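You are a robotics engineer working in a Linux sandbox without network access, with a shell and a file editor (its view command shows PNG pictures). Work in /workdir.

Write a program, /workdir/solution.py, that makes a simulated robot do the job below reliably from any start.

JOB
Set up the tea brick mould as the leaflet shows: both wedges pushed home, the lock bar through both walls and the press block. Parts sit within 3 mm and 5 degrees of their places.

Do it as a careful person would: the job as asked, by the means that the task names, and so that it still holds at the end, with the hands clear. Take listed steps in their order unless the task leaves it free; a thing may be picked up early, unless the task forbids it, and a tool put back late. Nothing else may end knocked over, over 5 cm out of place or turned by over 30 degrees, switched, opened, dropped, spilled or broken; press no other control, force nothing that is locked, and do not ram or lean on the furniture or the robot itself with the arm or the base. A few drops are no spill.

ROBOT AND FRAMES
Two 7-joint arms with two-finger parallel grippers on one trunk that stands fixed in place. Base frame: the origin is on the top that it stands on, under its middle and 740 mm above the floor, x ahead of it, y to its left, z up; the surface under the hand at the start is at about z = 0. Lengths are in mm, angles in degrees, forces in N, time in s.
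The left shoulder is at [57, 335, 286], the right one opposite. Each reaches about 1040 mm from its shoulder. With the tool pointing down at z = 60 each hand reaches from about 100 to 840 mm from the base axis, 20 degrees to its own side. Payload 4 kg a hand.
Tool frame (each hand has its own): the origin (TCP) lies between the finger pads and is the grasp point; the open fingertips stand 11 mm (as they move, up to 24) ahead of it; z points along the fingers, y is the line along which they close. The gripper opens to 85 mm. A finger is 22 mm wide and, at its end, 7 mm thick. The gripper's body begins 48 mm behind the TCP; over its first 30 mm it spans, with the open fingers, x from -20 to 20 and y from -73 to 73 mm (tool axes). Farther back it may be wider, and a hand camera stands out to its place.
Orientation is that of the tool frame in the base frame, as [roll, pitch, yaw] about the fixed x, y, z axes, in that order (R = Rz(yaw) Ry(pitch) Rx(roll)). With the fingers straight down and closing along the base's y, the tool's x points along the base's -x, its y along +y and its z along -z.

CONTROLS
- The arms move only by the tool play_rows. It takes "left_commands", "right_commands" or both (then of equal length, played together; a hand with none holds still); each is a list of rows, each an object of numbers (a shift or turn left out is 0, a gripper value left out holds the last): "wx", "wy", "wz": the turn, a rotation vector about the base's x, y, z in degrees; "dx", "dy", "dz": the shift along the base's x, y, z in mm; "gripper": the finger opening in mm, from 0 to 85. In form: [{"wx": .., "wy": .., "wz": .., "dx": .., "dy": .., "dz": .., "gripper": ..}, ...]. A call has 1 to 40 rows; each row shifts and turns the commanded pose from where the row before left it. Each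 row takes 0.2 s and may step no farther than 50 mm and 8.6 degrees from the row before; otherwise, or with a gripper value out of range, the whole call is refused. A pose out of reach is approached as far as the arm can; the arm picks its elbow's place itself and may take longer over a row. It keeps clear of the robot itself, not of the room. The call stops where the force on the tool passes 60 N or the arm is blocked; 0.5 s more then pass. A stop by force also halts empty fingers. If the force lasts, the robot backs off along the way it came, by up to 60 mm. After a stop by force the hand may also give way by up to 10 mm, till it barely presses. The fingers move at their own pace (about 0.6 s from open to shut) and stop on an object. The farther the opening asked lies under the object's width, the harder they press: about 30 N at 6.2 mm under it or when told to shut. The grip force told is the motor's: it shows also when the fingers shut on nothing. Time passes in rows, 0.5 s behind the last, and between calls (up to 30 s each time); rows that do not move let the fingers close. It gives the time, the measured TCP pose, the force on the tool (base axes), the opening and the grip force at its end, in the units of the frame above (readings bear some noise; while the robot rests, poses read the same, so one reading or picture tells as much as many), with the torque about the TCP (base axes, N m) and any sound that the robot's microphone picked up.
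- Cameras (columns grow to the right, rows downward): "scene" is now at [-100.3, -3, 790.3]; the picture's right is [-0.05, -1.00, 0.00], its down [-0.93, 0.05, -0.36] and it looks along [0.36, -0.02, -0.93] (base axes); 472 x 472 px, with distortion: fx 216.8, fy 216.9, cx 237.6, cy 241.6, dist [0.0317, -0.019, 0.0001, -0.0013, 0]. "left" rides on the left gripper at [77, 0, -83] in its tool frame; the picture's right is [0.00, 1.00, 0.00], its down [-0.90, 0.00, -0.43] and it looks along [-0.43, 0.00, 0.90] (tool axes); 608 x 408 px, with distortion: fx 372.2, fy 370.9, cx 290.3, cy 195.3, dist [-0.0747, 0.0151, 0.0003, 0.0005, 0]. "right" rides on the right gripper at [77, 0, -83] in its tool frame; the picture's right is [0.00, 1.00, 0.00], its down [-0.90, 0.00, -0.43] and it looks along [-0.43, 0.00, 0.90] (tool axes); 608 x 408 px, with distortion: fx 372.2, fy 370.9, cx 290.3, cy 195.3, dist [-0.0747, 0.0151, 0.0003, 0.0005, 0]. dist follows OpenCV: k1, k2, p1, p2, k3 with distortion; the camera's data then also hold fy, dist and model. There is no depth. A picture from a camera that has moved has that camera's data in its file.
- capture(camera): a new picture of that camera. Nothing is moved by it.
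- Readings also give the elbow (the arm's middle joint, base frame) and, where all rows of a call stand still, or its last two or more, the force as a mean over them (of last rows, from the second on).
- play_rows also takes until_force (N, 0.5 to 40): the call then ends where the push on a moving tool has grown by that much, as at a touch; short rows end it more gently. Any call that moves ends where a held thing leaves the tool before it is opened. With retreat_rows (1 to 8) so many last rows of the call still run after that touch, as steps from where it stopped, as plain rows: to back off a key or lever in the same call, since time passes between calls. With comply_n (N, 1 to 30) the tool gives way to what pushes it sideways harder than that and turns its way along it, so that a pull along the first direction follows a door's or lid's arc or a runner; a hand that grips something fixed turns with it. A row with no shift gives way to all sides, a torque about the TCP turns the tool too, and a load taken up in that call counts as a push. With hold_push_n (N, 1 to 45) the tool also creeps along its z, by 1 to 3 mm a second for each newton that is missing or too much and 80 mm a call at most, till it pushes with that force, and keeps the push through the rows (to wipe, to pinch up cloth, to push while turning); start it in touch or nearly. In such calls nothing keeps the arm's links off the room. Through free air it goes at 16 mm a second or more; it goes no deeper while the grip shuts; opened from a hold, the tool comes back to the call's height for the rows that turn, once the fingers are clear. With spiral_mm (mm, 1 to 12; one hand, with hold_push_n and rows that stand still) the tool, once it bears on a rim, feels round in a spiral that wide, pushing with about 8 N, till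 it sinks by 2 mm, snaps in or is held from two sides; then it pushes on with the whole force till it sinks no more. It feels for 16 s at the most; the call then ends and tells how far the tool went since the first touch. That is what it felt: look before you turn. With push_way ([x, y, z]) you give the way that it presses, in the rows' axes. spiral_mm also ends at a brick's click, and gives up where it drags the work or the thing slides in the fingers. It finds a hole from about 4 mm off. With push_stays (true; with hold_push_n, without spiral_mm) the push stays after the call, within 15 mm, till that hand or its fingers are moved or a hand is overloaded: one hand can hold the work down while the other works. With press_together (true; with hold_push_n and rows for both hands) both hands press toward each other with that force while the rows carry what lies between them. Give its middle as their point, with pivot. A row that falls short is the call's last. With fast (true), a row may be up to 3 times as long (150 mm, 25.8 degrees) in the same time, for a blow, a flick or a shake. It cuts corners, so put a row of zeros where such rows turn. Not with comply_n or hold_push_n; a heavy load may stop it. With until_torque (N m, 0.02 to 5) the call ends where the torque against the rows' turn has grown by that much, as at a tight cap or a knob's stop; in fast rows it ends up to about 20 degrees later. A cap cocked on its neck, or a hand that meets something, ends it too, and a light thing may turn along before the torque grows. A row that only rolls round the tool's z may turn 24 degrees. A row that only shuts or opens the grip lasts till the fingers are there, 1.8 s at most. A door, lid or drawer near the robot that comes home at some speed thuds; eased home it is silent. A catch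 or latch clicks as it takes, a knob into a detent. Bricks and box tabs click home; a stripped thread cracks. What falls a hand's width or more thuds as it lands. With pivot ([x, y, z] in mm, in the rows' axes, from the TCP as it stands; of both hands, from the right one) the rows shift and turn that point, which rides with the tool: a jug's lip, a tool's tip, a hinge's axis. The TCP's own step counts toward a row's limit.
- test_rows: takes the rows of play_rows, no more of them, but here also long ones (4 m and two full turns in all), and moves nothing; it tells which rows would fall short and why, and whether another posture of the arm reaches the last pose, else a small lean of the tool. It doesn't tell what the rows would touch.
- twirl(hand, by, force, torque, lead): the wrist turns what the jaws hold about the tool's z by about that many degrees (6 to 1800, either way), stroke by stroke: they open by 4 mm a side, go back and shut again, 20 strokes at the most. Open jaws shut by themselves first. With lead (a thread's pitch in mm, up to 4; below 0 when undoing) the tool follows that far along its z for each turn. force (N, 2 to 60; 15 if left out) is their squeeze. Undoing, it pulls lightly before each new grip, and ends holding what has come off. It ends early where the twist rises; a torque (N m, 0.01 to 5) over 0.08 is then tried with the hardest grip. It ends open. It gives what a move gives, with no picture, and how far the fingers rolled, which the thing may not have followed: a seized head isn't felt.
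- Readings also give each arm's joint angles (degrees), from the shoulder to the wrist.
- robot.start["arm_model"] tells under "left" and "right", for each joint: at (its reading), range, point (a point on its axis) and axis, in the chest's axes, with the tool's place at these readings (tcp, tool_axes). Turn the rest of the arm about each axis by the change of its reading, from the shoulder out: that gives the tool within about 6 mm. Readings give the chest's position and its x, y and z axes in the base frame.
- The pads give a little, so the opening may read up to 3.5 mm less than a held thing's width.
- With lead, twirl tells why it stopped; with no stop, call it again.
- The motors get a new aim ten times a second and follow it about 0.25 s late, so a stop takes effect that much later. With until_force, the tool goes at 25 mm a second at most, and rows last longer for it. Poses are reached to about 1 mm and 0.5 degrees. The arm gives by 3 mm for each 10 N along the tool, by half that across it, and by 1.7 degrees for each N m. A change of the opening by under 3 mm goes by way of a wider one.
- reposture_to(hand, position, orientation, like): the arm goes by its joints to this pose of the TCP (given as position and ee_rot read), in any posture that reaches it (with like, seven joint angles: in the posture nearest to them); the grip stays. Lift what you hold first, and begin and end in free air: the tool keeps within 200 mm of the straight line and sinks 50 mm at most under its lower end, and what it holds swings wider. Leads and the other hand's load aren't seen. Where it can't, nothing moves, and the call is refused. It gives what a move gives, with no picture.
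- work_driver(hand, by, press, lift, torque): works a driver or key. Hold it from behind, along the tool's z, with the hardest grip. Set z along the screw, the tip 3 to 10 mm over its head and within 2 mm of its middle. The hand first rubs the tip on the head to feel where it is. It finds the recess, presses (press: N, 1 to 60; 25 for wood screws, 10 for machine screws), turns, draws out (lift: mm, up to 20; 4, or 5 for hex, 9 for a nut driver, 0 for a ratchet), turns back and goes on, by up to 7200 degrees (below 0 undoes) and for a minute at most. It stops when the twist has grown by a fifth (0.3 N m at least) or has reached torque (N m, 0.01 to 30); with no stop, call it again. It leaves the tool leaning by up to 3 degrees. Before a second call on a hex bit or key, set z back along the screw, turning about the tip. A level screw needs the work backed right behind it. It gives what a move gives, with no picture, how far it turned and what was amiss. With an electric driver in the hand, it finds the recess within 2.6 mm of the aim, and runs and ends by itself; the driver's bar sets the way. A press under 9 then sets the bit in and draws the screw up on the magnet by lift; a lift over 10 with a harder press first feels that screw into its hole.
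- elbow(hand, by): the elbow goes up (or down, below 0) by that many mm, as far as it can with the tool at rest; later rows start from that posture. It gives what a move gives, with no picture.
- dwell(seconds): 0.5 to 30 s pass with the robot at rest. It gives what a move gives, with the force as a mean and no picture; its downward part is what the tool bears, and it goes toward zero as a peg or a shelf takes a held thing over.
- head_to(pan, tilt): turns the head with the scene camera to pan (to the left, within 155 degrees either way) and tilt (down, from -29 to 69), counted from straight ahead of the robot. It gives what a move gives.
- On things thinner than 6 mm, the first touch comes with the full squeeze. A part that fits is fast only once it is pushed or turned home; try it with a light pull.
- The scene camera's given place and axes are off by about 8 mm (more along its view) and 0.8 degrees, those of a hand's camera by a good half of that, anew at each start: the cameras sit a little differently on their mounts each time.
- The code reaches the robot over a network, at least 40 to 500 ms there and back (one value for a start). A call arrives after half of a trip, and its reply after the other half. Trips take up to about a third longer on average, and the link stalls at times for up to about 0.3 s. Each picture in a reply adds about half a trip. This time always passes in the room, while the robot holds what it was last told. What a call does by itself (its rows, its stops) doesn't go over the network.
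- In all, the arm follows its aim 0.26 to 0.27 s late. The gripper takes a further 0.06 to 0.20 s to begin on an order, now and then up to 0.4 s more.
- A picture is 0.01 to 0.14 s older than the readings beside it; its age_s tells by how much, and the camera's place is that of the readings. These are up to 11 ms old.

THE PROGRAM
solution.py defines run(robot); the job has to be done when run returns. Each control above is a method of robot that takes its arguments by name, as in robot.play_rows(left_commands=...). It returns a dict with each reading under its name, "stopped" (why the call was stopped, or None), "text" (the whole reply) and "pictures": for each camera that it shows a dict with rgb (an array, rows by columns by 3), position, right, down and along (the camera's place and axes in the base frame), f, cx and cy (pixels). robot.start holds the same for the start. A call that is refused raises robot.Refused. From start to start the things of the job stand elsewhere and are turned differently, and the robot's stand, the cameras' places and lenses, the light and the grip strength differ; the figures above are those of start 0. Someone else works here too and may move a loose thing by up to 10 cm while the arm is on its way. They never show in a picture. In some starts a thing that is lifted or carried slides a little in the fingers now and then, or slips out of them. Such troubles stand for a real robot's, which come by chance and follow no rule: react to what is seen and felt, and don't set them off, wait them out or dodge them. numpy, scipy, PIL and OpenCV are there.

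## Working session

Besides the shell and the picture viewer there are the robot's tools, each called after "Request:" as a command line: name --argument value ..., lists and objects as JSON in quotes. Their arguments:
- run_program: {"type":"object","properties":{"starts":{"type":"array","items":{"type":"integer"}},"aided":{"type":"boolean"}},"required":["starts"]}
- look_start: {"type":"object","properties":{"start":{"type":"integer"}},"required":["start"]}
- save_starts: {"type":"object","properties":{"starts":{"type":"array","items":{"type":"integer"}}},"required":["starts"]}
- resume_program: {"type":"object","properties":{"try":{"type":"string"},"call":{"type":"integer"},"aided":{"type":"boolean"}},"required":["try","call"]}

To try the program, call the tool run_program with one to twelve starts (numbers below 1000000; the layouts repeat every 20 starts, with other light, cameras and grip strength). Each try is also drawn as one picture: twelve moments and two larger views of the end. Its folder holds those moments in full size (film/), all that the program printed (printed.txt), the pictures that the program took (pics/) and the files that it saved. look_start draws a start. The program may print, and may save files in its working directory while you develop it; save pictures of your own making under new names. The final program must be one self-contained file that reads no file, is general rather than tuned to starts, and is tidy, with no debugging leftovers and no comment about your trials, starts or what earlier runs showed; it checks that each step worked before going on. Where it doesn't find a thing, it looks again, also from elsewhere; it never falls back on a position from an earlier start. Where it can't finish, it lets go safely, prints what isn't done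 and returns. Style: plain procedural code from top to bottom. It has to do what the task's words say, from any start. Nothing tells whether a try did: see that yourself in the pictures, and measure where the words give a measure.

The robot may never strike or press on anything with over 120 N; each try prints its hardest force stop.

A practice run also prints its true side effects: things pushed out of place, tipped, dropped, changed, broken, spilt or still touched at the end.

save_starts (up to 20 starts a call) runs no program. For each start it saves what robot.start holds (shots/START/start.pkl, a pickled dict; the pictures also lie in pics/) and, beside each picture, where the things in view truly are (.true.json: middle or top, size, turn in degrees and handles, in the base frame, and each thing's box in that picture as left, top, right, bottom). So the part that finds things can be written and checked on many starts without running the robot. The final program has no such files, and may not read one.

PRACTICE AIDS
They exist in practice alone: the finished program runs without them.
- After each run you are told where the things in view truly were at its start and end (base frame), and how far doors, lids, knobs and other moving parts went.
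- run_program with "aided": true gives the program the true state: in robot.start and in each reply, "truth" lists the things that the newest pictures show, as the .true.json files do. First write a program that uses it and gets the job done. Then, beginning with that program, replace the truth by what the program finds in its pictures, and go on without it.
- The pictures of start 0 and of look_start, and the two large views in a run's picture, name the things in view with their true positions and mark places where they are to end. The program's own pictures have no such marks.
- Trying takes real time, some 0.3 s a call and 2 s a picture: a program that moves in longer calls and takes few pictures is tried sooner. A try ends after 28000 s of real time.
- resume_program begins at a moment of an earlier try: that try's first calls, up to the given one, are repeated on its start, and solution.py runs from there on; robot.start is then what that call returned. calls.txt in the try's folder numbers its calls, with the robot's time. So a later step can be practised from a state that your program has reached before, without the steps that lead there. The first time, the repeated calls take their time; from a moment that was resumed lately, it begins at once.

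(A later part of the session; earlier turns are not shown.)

View /tmp/a.png

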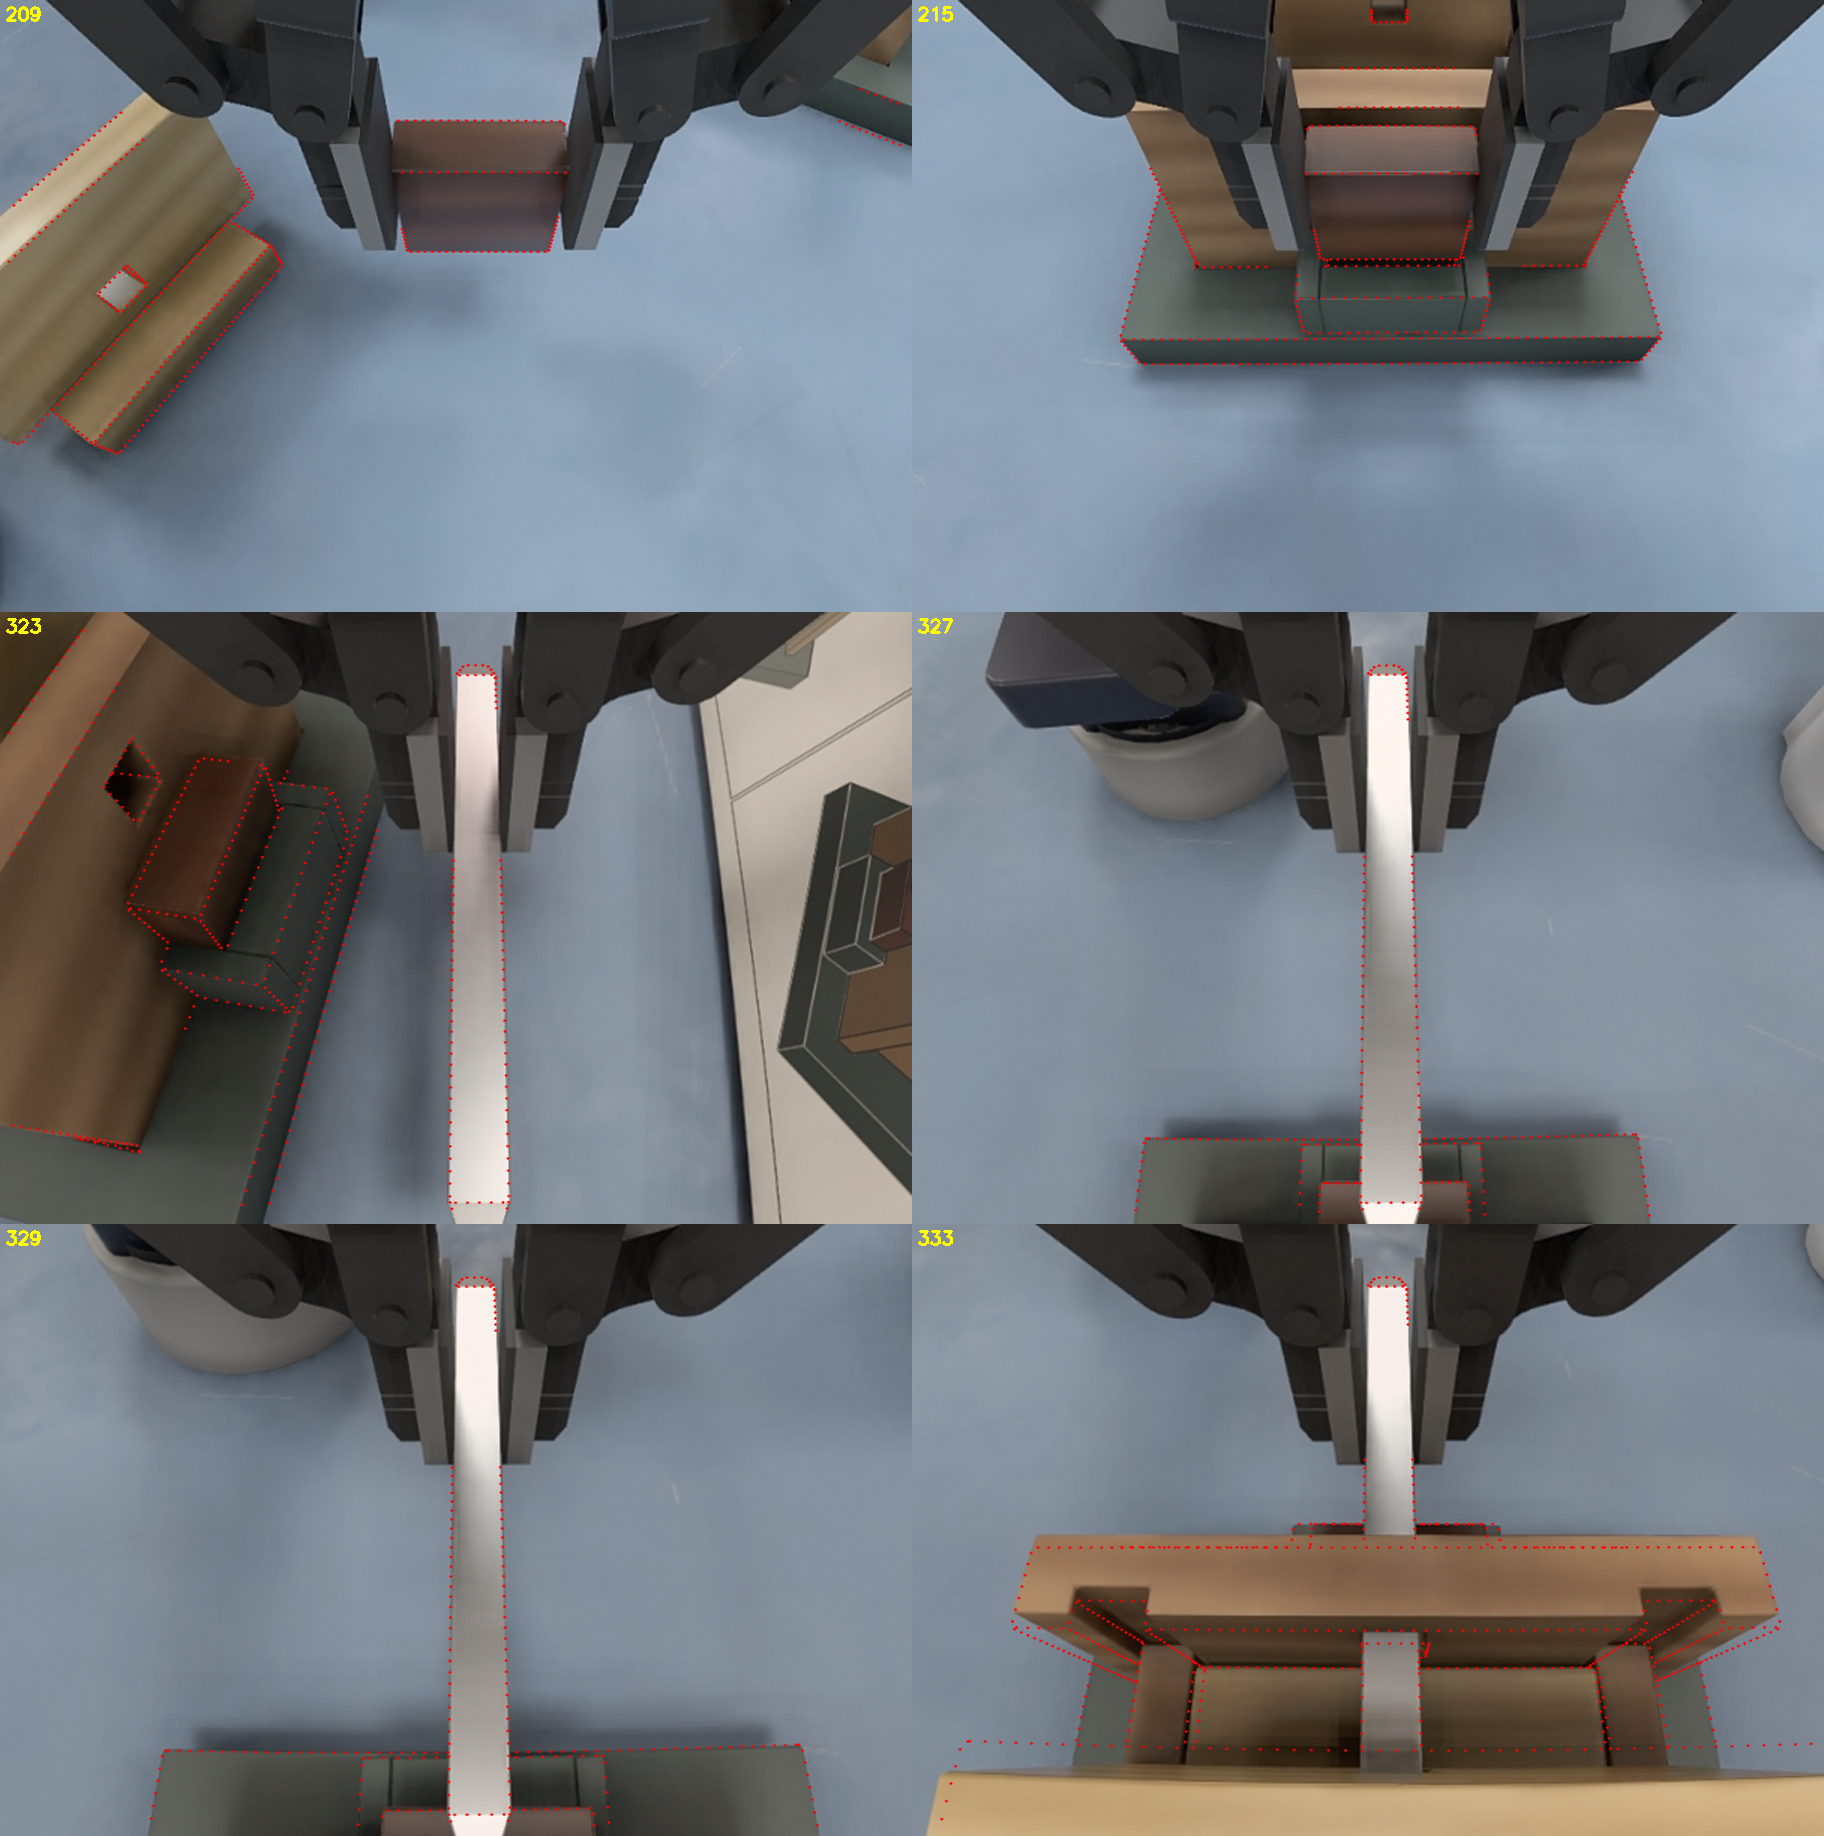

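```bash
cd /workdir && ls && wc -l src/*.py dev/*.py && cat build.py && cat src/a_shapes.py
```

```text
build.py
dev
dump.py
lg.sh
pics
runs
shots
solution.py
src
start0
  224 src/a_shapes.py
  163 src/b_fit.py
  149 src/c_find.py
  236 src/d_arm.py
  127 src/e_survey.py
  152 src/f_plan.py
  238 src/g_steps.py
   24 dev/data.py
   68 dev/debug.py
   21 dev/g1.py
   98 dev/geo.py
   15 dev/handlook.py
   13 dev/kin.py
   71 dev/lib0.py
   18 dev/m2.py
   72 dev/measure.py
    7 dev/pull.py
    8 dev/sheet.py
   16 dev/show.py
   11 dev/t1.py
   35 dev/t2.py
   26 dev/t3.py
   20 dev/t4.py
    4 dev/t5.py
   15 dev/t6.py
   15 dev/w1.py
   20 dev/w2.py
 1866 total
import glob,sys
s=''.join(open(f).read() for f in sorted(glob.glob('/workdir/src/*.py')))
for extra in sys.argv[1:]: s+=open(f'/workdir/dev/{extra}.py').read()
open('/workdir/solution.py','w').write(s); compile(s,'solution.py','exec'); print(len(s.splitlines()),'lines')
"""Set up the tea brick mould: plate, long walls, short walls, wedges, press block, lock bar.

Poses are 4x4 matrices, lengths are in mm and angles in degrees. Each thing is a dict with its
kind and its pose; a part's own frame has x along its length and the origin under its middle.
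"""
import itertools

import cv2
import numpy as np
from numpy.linalg import inv, norm
from scipy.spatial import ConvexHull, KDTree
from scipy.spatial.transform import Rotation

HANDS = ('left', 'right')
TABLE = -0.2
SHAPES = {}
STATE = {}


class Setback(Exception):
    """A step did not work out, and may be tried again."""


# ---------------------------------------------------------------- poses

def frame(x=0, y=0, z=0, yaw=0, pitch=0, roll=0):
    pose = np.eye(4)
    pose[:3, :3] = Rotation.from_euler('xyz', [roll, pitch, yaw], degrees=True).as_matrix()
    pose[:3, 3] = x, y, z
    return pose


def moved(pose, shift, turn=(0, 0, 0)):
    """The pose shifted, and turned about its own origin, along the base's axes."""
    out = pose.copy()
    out[:3, :3] = Rotation.from_rotvec(turn, degrees=True).as_matrix() @ pose[:3, :3]
    out[:3, 3] += shift
    return out


def raised(pose, height):
    out = pose.copy()
    out[..., 2, 3] += height
    return out


def backed(pose, distance):
    """The tool pose drawn back along the fingers."""
    return pose @ frame(z=-distance)


def difference(start, end):
    """The shift and the turn (a rotation vector) that take one pose to another."""
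    turn = Rotation.from_matrix(end[:3, :3] @ start[:3, :3].T).as_rotvec(degrees=True)
    return end[:3, 3] - start[:3, 3], turn


def apply(pose, points):
    return points @ pose[:3, :3].T + pose[:3, 3]


def unit(vectors):
    return vectors / np.maximum(norm(vectors, axis=-1, keepdims=True), 1e-9)


def wrap(angle):
    return (angle + 180) % 360 - 180


# ---------------------------------------------------------------- shapes

def box(x0, x1, y0, y1, z0, z1):
    return np.array(list(itertools.product((x0, x1), (y0, y1), (z0, z1))), float)


def mirrored(axis, solids):
    return solids + [solid * np.where(np.arange(3) == axis, -1, 1) for solid in solids]


def part_solids():
    """Each kind of part as a list of convex solids with eight corners."""
    lug = box(-20.9, 20.9, 57, 68, 17.6, 37.8)
    lug[[0, 4], 1] = 54.7
    bed_ends = mirrored(0, [box(65.8, 85.1, 26.4, 42.6, 9.5, 17.6), box(20.9, 27.3, 43.2, 68, 17.6, 37.8)])
    bed_side = [box(-85.1, 85.1, 21, 26.4, 9.5, 17.6), box(-85.1, 85.1, 42.6, 70.1, 9.5, 17.6), lug]
    wedge = box(-19.9, 19.9, -8.05, 8.05, 0, 37.8)
    wedge[[2, 6], 1] = 3.05
    bar_tip = box(59.2, 65, -4.95, 4.95, 0, 9.9)
    bar_tip[4:] = box(65, 65, -2.85, 2.85, 2.1, 7.8)[4:]
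    return {
        'bed': [box(-85.1, 85.1, -70.1, 70.1, 0, 9.5), box(-36, 36, -21, 21, 9.5, 14.6)]
        + mirrored(0, [box(36, 85.1, -21, 21, 9.5, 17.6)]) + mirrored(1, bed_side + bed_ends),
        'plate': [box(-41.3, 41.3, -26.2, 26.2, 2.6, 10.65), box(-35.3, 35.3, -20.3, 20.3, 0, 2.6)],
        'long wall': [box(-6, 6, -7.4, 7.4, 0, 51.4), box(-6, 6, -7.4, 7.4, 62.9, 71.8)] + mirrored(0, [
            box(6, 41.55, -7.4, 7.4, 0, 71.8), box(41.55, 54.85, -7.4, 7.4, 0, 8.6),
            box(41.55, 54.85, -2.5, 7.4, 8.6, 71.8), box(54.85, 64.9, -7.4, 7.4, 0, 71.8)]),
        'short wall': [box(-31.3, 31.3, -5.95, 5.95, 0, 35.8)],
        'wedge': [wedge],
        'press block': [box(-41.1, 41.1, -26.2, 26.2, 0, 13.5), box(-6, 6, -6.85, 6.85, 13.5, 21),
                        box(-6, 6, -6.85, 6.85, 33.2, 61.8)] + mirrored(0, [box(6, 53.9, -6.85, 6.85, 13.5, 61.8)]),
        'lock bar': [box(-59.2, 59.2, -4.95, 4.95, 0, 9.9)] + mirrored(0, [bar_tip])}


def face_planes(solids):
    """Outward normal and offset of the six faces of each solid."""
    corners = np.array(solids)[:, [(0, 1, 3, 2), (4, 6, 7, 5), (0, 4, 5, 1), (2, 3, 7, 6), (0, 2, 6, 4), (1, 5, 7, 3)]]
    middles = corners.mean(2)
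    normals = unit(np.cross(corners[:, :, 2] - corners[:, :, 0], corners[:, :, 3] - corners[:, :, 1]))
    normals *= np.sign((normals * (middles - middles.mean(1, keepdims=True))).sum(2))[..., None]
    return normals, (normals * middles).sum(2)


def edge_samples(solids, spacing):
    """Points along the real edges of a shape: position, direction and the way out into the air."""
    normals, offsets = face_planes(solids)
    angles = (np.arange(16) + 0.5) * np.pi / 8
    samples = {}
    for solid, a, bit in itertools.product(solids, range(8), (1, 2, 4)):
        if a & bit:
            continue
        span = solid[a | bit] - solid[a]
        way = unit(span)
        side = unit(np.cross(way, np.eye(3)[np.argmin(abs(way))]))
        ring = np.outer(np.cos(angles), side) + np.outer(np.sin(angles), np.cross(way, side))
        count = max(1, round(norm(span) / spacing))
        for point in solid[a] + np.outer((np.arange(count) + 0.5) / count, span):
            inside = ((normals @ (point + 0.2 * ring).T) <= offsets[..., None]).all(1).any(0)
            if inside.sum() % 8:
                samples[tuple(np.round(point))] = point, way, unit(ring[~inside].sum(0))
    return np.array(list(samples.values())).transpose(1, 0, 2)


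def surface_points(solids, spacing):
    points = []
    for solid in solids:
        steps = [np.linspace(0, 1, int(norm(solid[bit] - solid[0]) / spacing) + 2) for bit in (4, 2, 1)]
        grid = np.stack(np.meshgrid(*steps), -1).reshape(-1, 1, 3)
        grid = grid[((grid == 0) | (grid == 1)).any((1, 2))]
        points.append(np.where(box(0, 1, 0, 1, 0, 1), grid, 1 - grid).prod(2) @ solid)
    return np.vstack(points)


def resting_poses(corners, weight_centre):
    """The ways in which a shape can rest on the table, upright first."""
    rests = []
    for plane in sorted(ConvexHull(corners).equations, key=lambda plane: plane[2]):
        if all(plane[:3] @ rest[2, :3] > -0.99 for rest in rests):
            rest = np.eye(4)
            rest[:3, :3] = Rotation.align_vectors([[0, 0, -1]], [plane[:3]])[0].as_matrix()
            rest[:3, 3] = *-(rest[:2, :3] @ weight_centre), TABLE - plane[3]
            lying = apply(rest, corners)
            footprint = cv2.convexHull(lying[lying[:, 2] < TABLE + 0.1, :2].astype(np.float32))
            if cv2.pointPolygonTest(footprint, (0, 0), True) > 2:
                rests.append(rest)
    return rests


def build_shapes():
    for kind, solids in part_solids().items():
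        corners = np.vstack(solids)
        volumes = [np.ptp(solid, axis=0).prod() for solid in solids]
        centre = np.average([solid.mean(0) for solid in solids], axis=0, weights=volumes)
        rests = resting_poses(corners, centre)
        if kind == 'short wall':
            rests = [rest for rest in rests if rest[2, :3].sum() > 0]
        SHAPES[kind] = dict(solids=solids, corners=corners, centre=centre, planes=face_planes(solids),
                            edges=edge_samples(solids, 3 if kind == 'bed' else 2), surface=surface_points(solids, 6),
                            rests=rests[:1] if kind in ('bed', 'lock bar') else rests)


def centre_of(thing):
    return apply(thing['pose'], SHAPES[thing['kind']]['centre'])


def middle_of(thing):
    corners = SHAPES[thing['kind']]['corners']
    return apply(thing['pose'], (corners.min(0) + corners.max(0)) / 2)


def put(thing, pose):
    """Give a thing a new pose; the parts that sit in it go along."""
    for part in thing.get('parts', ()):
        part['pose'] = pose @ inv(thing['pose']) @ part['pose']
    thing['pose'] = pose


def is_loose(thing):
    return thing['kind'] != 'bed' and 'seat' not in thing


def without(things, *some):
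    return [thing for thing in things if not any(thing is other for other in some)]


def overlaps(thing, other):
    """Whether one thing reaches well into the other."""
    normals, offsets = SHAPES[other['kind']]['planes']
    points = apply(inv(other['pose']) @ thing['pose'], SHAPES[thing['kind']]['surface'])
    deep = (normals @ points.T < offsets[..., None] - 2).all(1).any()
    return deep or norm(centre_of(thing) - centre_of(other)) < 12


def finger_reach(opening):
    """How far the fingertips stand ahead of the TCP."""
    return np.sqrt(57.15 ** 2 - (opening / 2 - 5.3) ** 2) - 32.4


def hand_boxes(opening):
    """The hand as boxes in the tool frame (x, y and z ranges); each stands for itself and its mirror image in y."""
    half, tip = opening / 2, finger_reach(opening)
    knuckle = np.interp(opening, (0, 26, 85), (57, 61.5, 64.5)), np.interp(opening, (0, 85), (-62, -85))
    link = np.linspace((half + 26, tip - 49), knuckle, 4)
    return np.array([(-11, 11, half, half + 7, tip - 38, tip),
                     (-8, 8, half, half + 13.5, tip - 38, tip - 5),
                     (-14, 14, half, half + 32.5, tip - 57, tip - 38),
                     (-19.5, 19.5, min(half, 10), half + 14, -90, tip - 55),
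                     *[(-14, 14, 30, y + 6.5, -95, z + 7) for y, z in link[1:]],
                     (-20, 20, 0, 42, -95, -48),
                     (-38, 38, 0, 40, -200, -93),
                     (-46, 46, 0, 46, -350, -200),
                     (62, 100, 0, 16, -115, -80),
                     (35, 90, 0, 50, -165, -115)])
```

```bash
cd /workdir && cat src/b_fit.py src/c_find.py
```

```text
# ---------------------------------------------------------------- measuring by edges

NOMINAL_MOUNT = frame(76.9, 0, -83, pitch=-25.5) @ frame(yaw=90)
ON_TABLE = (20, 20, 0.02, 0.01, 0.01, 20)


def make_view(picture, hand, tool, opening):
    rgb = np.asarray(picture['rgb'], np.float32)
    smooth = cv2.GaussianBlur(rgb, (0, 0), 0.7)
    grain = np.median(norm(smooth[:, 1:] - smooth[:, :-1], axis=2))
    return dict(hand=hand, tool=tool, opening=opening, image=smooth, faint=max(2.0, 1.6 * grain),
                focal=np.array([picture['f'], picture['fy']]), middle=np.array([picture['cx'], picture['cy']]),
                distortion=np.array(picture['dist'], float))


def camera_of(view):
    return view['tool'] @ STATE['mount'][view['hand']]


def project(view, points):
    """Pixel positions of points of the base frame; far outside the picture for those behind the camera."""
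    local = apply(inv(camera_of(view)), points)
    x, y = np.clip(local[:, :2] / np.maximum(local[:, 2:], 1), -1.5, 1.5).T
    k1, k2, p1, p2, k3 = view['distortion']
    r = x * x + y * y
    radial = 1 + r * (k1 + r * (k2 + r * k3))
    bent = np.stack([x * radial + 2 * p1 * x * y + p2 * (r + 2 * x * x),
                     y * radial + 2 * p2 * x * y + p1 * (r + 2 * y * y)], 1)
    return bent * view['focal'] + view['middle']


def in_picture(view, pixels, border=5):
    return ((pixels > border) & (pixels < np.array(view['image'].shape[1::-1]) - 1 - border)).all(1)


def sample(image, pixels):
    pixels = pixels.astype(np.float32)
    return cv2.remap(image, pixels[..., 0], pixels[..., 1], cv2.INTER_CUBIC, borderMode=cv2.BORDER_REPLICATE)


def hidden(planes, pose, eye, points):
    """Which points lie behind a shape, seen from the eye."""
    normals, offsets = planes
    eye, points = apply(inv(pose), eye), apply(inv(pose), points)
    rates = normals @ (points - eye).T
    crossings = (offsets - normals @ eye)[..., None] / np.where(abs(rates) < 1e-9, 1e-9, rates)
    enter = np.where(rates < 0, crossings, 0).max(1, initial=0)
    leave = np.where(rates < 0, 1, crossings).min(1, initial=1)
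    return (enter < leave).any(0)


def behind_fingers(view, points):
    grown = hand_boxes(view['opening'])[:7] + [-1.5, 1.5, -1, 2, -1, 1.5]
    planes = face_planes(mirrored(1, [box(*limits) for limits in grown]))
    return hidden(planes, view['tool'], camera_of(view)[:3, 3], points)


def visible_edges(view, thing, others):
    """The thing's edge points that the camera can see: base position, pixel, and the pixel direction across."""
    points, ways, outs = SHAPES[thing['kind']]['edges']
    eye = camera_of(view)[:3, 3]
    lifted = apply(thing['pose'], points + 0.1 * outs)
    keep = np.flatnonzero(in_picture(view, project(view, lifted)))
    keep = keep[~behind_fingers(view, lifted[keep])]
    sight = unit(centre_of(thing) - eye)
    for other in [thing, *without(others, thing)]:
        if norm(np.cross(centre_of(other) - eye, sight)) < 190:
            keep = keep[~hidden(SHAPES[other['kind']]['planes'], other['pose'], eye, lifted[keep])]
    world = apply(thing['pose'], points[keep])
    pixels = project(view, world)
    along = unit(project(view, apply(thing['pose'], points[keep] + ways[keep])) - pixels)
    return world, pixels, along[:, ::-1] * [1, -1]


def nearest_edges(view, pixels, across, width):
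    """Look across each expected edge for a real one: its offset in pixels, and how clear it is (0 to 1)."""
    steps = np.arange(-width - 1.5, width + 1.51, 0.5)
    lines = pixels[:, None] + steps[:, None] * across[:, None]
    along = (across[:, ::-1] * [1, -1])[:, None]
    profile = np.mean([sample(view['image'], lines + shift * along) for shift in (-1.5, 0, 1.5)], axis=0)
    slope = norm(profile[:, 2:] - profile[:, :-2], axis=2)
    before, here, after = slope[:, :-2], slope[:, 1:-1], slope[:, 2:]
    steps = steps[2:-2]
    merit = np.where((here >= before) & (here > after), np.sqrt(here) * np.exp(-0.5 * (steps / width) ** 2), 0)
    best = np.arange(len(merit)), merit.argmax(1)
    bend = np.minimum(before[best] - 2 * here[best] + after[best], -1e-6)
    offsets = steps[best[1]] + np.clip(0.25 * (before[best] - after[best]) / bend, -0.5, 0.5)
    return offsets, np.clip((here[best] / view['faint'] - 1) / 2, 0, 1) * (merit[best] > 0)


def best_shift(view, pixels, across, reach):
    """The shift of up to `reach` pixels that lays most of the expected edges on real ones."""
    if 'slopes' not in view:
        down, right = np.gradient(cv2.GaussianBlur(view['image'], (0, 0), 1), axis=(0, 1))
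        view['slopes'] = np.stack([right, down], -1) / view['faint']
    steps = np.arange(-reach, reach + 1, 2)
    shifts = np.stack(np.meshgrid(steps, steps), -1).reshape(-1, 2)
    some = slice(None, None, len(pixels) // 200 + 1)
    u, v = np.clip(pixels[some] + shifts[:, None] + 0.5, 0, np.array(view['image'].shape[1::-1]) - 1).astype(int).T
    slope = norm((view['slopes'][v, u] * across[some, None, None]).sum(3), axis=2)
    return shifts[np.argmax(np.tanh(slope / 3).mean(0) * (1 - 0.15 * norm(shifts, axis=1) / reach))]


def motion_rates(gradients, points, about):
    """How pixel offsets change with a small shift (mm) and turn (degrees) in the frame `about`."""
    turning = np.radians(np.cross(points - about[:3, 3], gradients))
    return np.hstack([gradients @ about[:3, :3], turning @ about[:3, :3]])


def small_motion(step):
    return moved(np.eye(4), step[:3], step[3:])


def fit(views, things, spread, others=(), axes=np.eye(4), widths=(5, 3, 2, 1.5), reach=0, calibrate=False):
    """Move the things till their edges lie on those in the pictures.

    `spread` tells how far off each may be: three shifts and three turns along `axes`.
    `reach` is how many pixels away they are first sought. With `calibrate`, the mounts of the hand cameras are fitted too.
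    """
    spreads = np.concatenate([spread] * len(things) + [(6, 6, 6, 1, 1, 1)] * len(HANDS))
    total = np.zeros(len(spreads))
    for width in widths:
        pivots = [moved(axes, centre_of(thing) - axes[:3, 3]) for thing in things]
        rates, offsets, weights = [np.zeros((0, len(total)))], [[]], [[]]
        for view, (index, thing) in itertools.product(views, enumerate(things)):
            world, pixels, across = visible_edges(view, thing, [*things, *without(others, *things)])
            if len(world) < 5:
                continue
            shift = best_shift(view, pixels, across, reach) if reach else np.zeros(2)
            offset, clear = nearest_edges(view, pixels + shift, across, width)
            gradients = np.stack([((project(view, world + way) - pixels) * across).sum(1) for way in np.eye(3)], 1)
            rate = np.zeros((len(world), len(total) // 6, 6))
            rate[:, index] = motion_rates(gradients, world, pivots[index])
            if calibrate:
                rate[:, len(things) + HANDS.index(view['hand'])] = -motion_rates(gradients, world, camera_of(view))
            rates.append(rate.reshape(len(world), -1))
            offsets.append(offset + across @ shift)
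            weights.append(clear)
        rates, offsets, weights = np.vstack(rates), np.concatenate(offsets), np.concatenate(weights)
        step = np.zeros(len(total))
        for scale in np.geomspace(width + reach, max(0.4, width / 5), 6):
            trust = weights / (1 + ((offsets - rates @ step) / scale) ** 2) ** 2
            step = np.linalg.solve(rates.T * trust @ rates + np.diag(spreads ** -2.0),
                                   rates.T * trust @ offsets - total / spreads ** 2)
        total, reach = total + step, 0
        step = step.reshape(-1, 6)
        for thing, pivot, change in zip(things, pivots, step):
            put(thing, pivot @ small_motion(change) @ inv(pivot) @ thing['pose'])
        for hand, change in zip(HANDS, step[len(things):]):
            STATE['mount'][hand] = STATE['mount'][hand] @ small_motion(change)


def agreement(views, thing, others=()):
    """The share of a thing's expected edges that the pictures do show."""
    shown = []
    for view in views:
        world, pixels, across = visible_edges(view, thing, others)
        if len(world):
            offset, clear = nearest_edges(view, pixels, across, 1.5)
            shown.extend(np.minimum(2 * clear, 1) * np.exp(-0.5 * (offset / 0.8) ** 2))
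    return sum(shown) / (len(shown) + 5)


# ---------------------------------------------------------------- finding things by colour and outline

# Colour against the mat's, in logarithms: the range of red over blue, of green over both, and of brightness.
COLOURS = {'mat': ((-0.09, 0.09), (-0.03, 0.025), (-1.0, 0.22)),
           'paper': ((0.14, 0.45), (-0.05, 0.04), (0.05, 1.2)),
           'bed': ((0.05, 0.36), (0.035, 0.12), (-1.6, -0.1)),
           'plate': ((0.55, 1.25), (0.115, 0.24), (-0.7, 0.8)),
           'long wall': ((0.4, 1.0), (-0.035, 0.035), (-1.3, 0.3)),
           'short wall': ((0.4, 1.0), (-0.035, 0.035), (-1.3, 0.3)),
           'wedge': ((0.1, 0.95), (-0.17, -0.045), (-1.7, 0.3)),
           'press block': ((0.45, 1.0), (0.04, 0.115), (-0.8, 0.6)),
           'lock bar': ((0.14, 0.45), (-0.04, 0.03), (-0.4, 1.0))}
CELL = 5
FLOOR_PLAN = np.stack(np.meshgrid(np.arange(-100, 760, CELL), np.arange(-1000, 1000, CELL), [TABLE], indexing='ij'), -1)[:, :, 0]


def colour_share(view, name):
    """For each pixel, from 0 to 1, how well it has the named colour. The bluest large area is the mat."""
    if 'tones' not in view:
        red, green, blue = np.log(view['image'] + 4).transpose(2, 0, 1)
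        tones = np.stack([red - blue, green - (red + blue) / 2, green], -1)
        lit = tones[green > np.log(70)]
        mat = lit[abs(lit[:, 0] - np.percentile(lit[:, 0], 15)) < 0.06]
        view['tones'] = tones - np.median(mat, axis=0)
    if name not in view:
        low, high = np.transpose(COLOURS[name])
        beyond = np.maximum(low - view['tones'], view['tones'] - high) / (0.06, 0.015, 0.15)
        view[name] = np.clip(1 - beyond.max(2), 0, 1).astype(np.float32)
    return view[name]


def point_at(view, pixel, height):
    """The point at that height which the camera sees at the pixel."""
    flat = cv2.undistortPoints(np.array([[(pixel - view['middle']) / view['focal']]]), np.eye(3), view['distortion'])
    camera = camera_of(view)
    sight = camera[:3, :3] @ [*flat[0, 0], 1]
    return camera[:3, 3] + sight * (height - camera[2, 3]) / sight[2]


def outline(view, thing, corner, size):
    """Masks of the thing and of a ring around it, in a window of the picture."""
    mask = np.zeros(size, np.uint8)
    pixels = project(view, apply(thing['pose'], SHAPES[thing['kind']]['corners'])) - corner
    for solid in np.round(pixels * 16).astype(np.int32).reshape(-1, 8, 2):
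        cv2.fillConvexPoly(mask, cv2.convexHull(solid), 1, shift=4)
    return mask, cv2.dilate(mask, np.ones((9, 9), np.uint8)) - mask


def best_outline(view, likeness, kind, rest, pixel, yaws):
    """Near the pixel, the yaw and pixel at which the outline of a resting part fits best, and how well."""
    shape = SHAPES[kind]
    place = point_at(view, pixel, apply(rest, shape['centre'])[2])
    scale = view['focal'][0] / (camera_of(view)[2, 3] - 60)
    radius = int(scale * 1.1 * norm(shape['corners'] - shape['centre'], axis=1).max()) + 6
    slack = radius // 3
    u, v = np.clip(pixel, 0, np.array(likeness.shape[::-1]) - 1)
    window = np.pad(likeness, radius + slack)[v:, u:][:2 * (radius + slack) + 1, :2 * (radius + slack) + 1]
    results = []
    for yaw in yaws:
        thing = dict(kind=kind, pose=frame(*place[:2], 0, yaw) @ rest)
        mask, ring = outline(view, thing, pixel - radius, (2 * radius + 1,) * 2)
        pattern = (mask / (mask.sum() + 1) - 0.7 * ring / (ring.sum() + 1)).astype(np.float32)
        _, score, _, shift = cv2.minMaxLoc(cv2.matchTemplate(window, pattern, cv2.TM_CCORR))
        results.append((score, yaw, np.add((u - slack, v - slack), shift)))
    return max(results, key=lambda result: result[0])


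def guesses(view, kind, rests, known):
    """Rough poses, with their merit, at which that kind of part may lie on a patch of its colour."""
    shape = SHAPES[kind]
    colour = colour_share(view, kind).copy()
    likeness = (colour + 1 - colour_share(view, 'mat')) / 2
    for thing in known:
        colour[outline(view, thing, (0, 0), colour.shape)[0] > 0] = 0
    patches = (cv2.GaussianBlur(colour, (0, 0), 3 if kind == 'bed' else 1.2) > 0.45).astype(np.uint8)
    _, _, stats, middles = cv2.connectedComponentsWithStats(patches)
    size = np.sort(np.ptp(shape['corners'], axis=0)) * view['focal'][0] / camera_of(view)[2, 3]
    fitting = (stats[:, 4] > 0.35 * size[0] * size[2]) & (stats[:, 2:4].max(1) < 2.5 * norm(size))
    found = []
    for middle, rest in itertools.product(middles[1:][fitting[1:]], rests):
        score, yaw, pixel = best_outline(view, likeness, kind, rest, middle.astype(int), range(0, 360, 12))
        if score > 0.35:
            score, yaw, pixel = best_outline(view, likeness, kind, rest, pixel, range(yaw - 9, yaw + 10, 3))
            x, y, _ = point_at(view, pixel, apply(rest, shape['centre'])[2])
            found.append((score, frame(x, y, 0, yaw) @ rest))
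    return found


def looks_right(views, thing):
    """How well, in its best picture, a thing has its own colour inside its outline and the mat around it."""
    best = 0
    for view in views:
        if in_picture(view, project(view, centre_of(thing)[None]))[0]:
            mask, ring = outline(view, thing, (0, 0), view['image'].shape[:2])
            own, around = (colour_share(view, name)[area > 0].sum() / (area.sum() + 1)
                           for name, area in ((thing['kind'], mask), ('mat', ring)))
            best = max(best, min(1, own / 0.5) * min(1, around / 0.7) ** 2)
    return best


def fit_either_way(views, thing, others, reach=0):
    """Fit a thing on the table as it is and turned end for end; keep the better, and tell how well it agrees."""
    results, others = [], without(others, thing)
    for turn in (0, 180) if thing['kind'] in ('long wall', 'wedge') else (0,):
        trial = dict(thing, pose=moved(thing['pose'], 0, (0, 0, turn)))
        trial['pose'][:2, 3] += (middle_of(thing) - middle_of(trial))[:2]
        fit(views, [trial], ON_TABLE, others, reach=reach)
        results.append((agreement(views, trial, others), trial['pose']))
    score, thing['pose'] = max(results, key=lambda result: result[0])
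    return score


def find(views, kind, count, known, toppled=False, least=0.58):
    """Up to `count` things of that kind that lie free on the mat and are not among the known ones."""
    rests = SHAPES[kind]['rests'] if toppled else SHAPES[kind]['rests'][:1]
    rough = sorted((guess for view in views for guess in guesses(view, kind, rests, known)), key=lambda guess: -guess[0])
    candidates = []
    for _, pose in rough[:25]:
        thing = dict(kind=kind, pose=pose)
        if not any(overlaps(thing, other) for other in known):
            edges = fit_either_way(views, thing, known)
            candidates.append((edges * looks_right(views, thing), thing))
    found = []
    for score, thing in sorted(candidates, key=lambda candidate: -candidate[0]):
        if score > least and len(found) < count and not any(overlaps(thing, other) for other in [*known, *found]):
            found.append(dict(thing, score=score))
    return found


def map_table(views):
    """Note where the mat is bare, and stand a steep ramp on the front edge of every leaflet."""
    cells = FLOOR_PLAN.reshape(-1, 3)
    bare, paper = np.zeros((2, *FLOOR_PLAN.shape[:2]), bool)
    for view in views:
        pixels = project(view, cells)
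        seen = in_picture(view, pixels).reshape(bare.shape)
        pixels = pixels.reshape(*bare.shape, 2)
        bare |= seen & (sample(colour_share(view, 'mat'), pixels) > 0.6)
        paper |= seen & (sample(colour_share(view, 'paper'), pixels) > 0.6)
    paper = cv2.morphologyEx(paper.astype(np.uint8), cv2.MORPH_CLOSE, np.ones((13, 13), np.uint8))
    paper = cv2.morphologyEx(paper & ~bare, cv2.MORPH_OPEN, np.ones((7, 13), np.uint8))
    paper[FLOOR_PLAN[..., 0] < 300] = 0
    columns = np.flatnonzero(paper.any(0))[::2]
    feet = FLOOR_PLAN[paper.argmax(0)[columns], columns] - (CELL / 2, 0, 0)
    ramp = [(0.5 * height, 0, height) for height in range(0, 280, 12)]
    STATE['leaflets'] = (feet[:, None] + ramp).reshape(-1, 3)
    STATE['bare'] = bare
```

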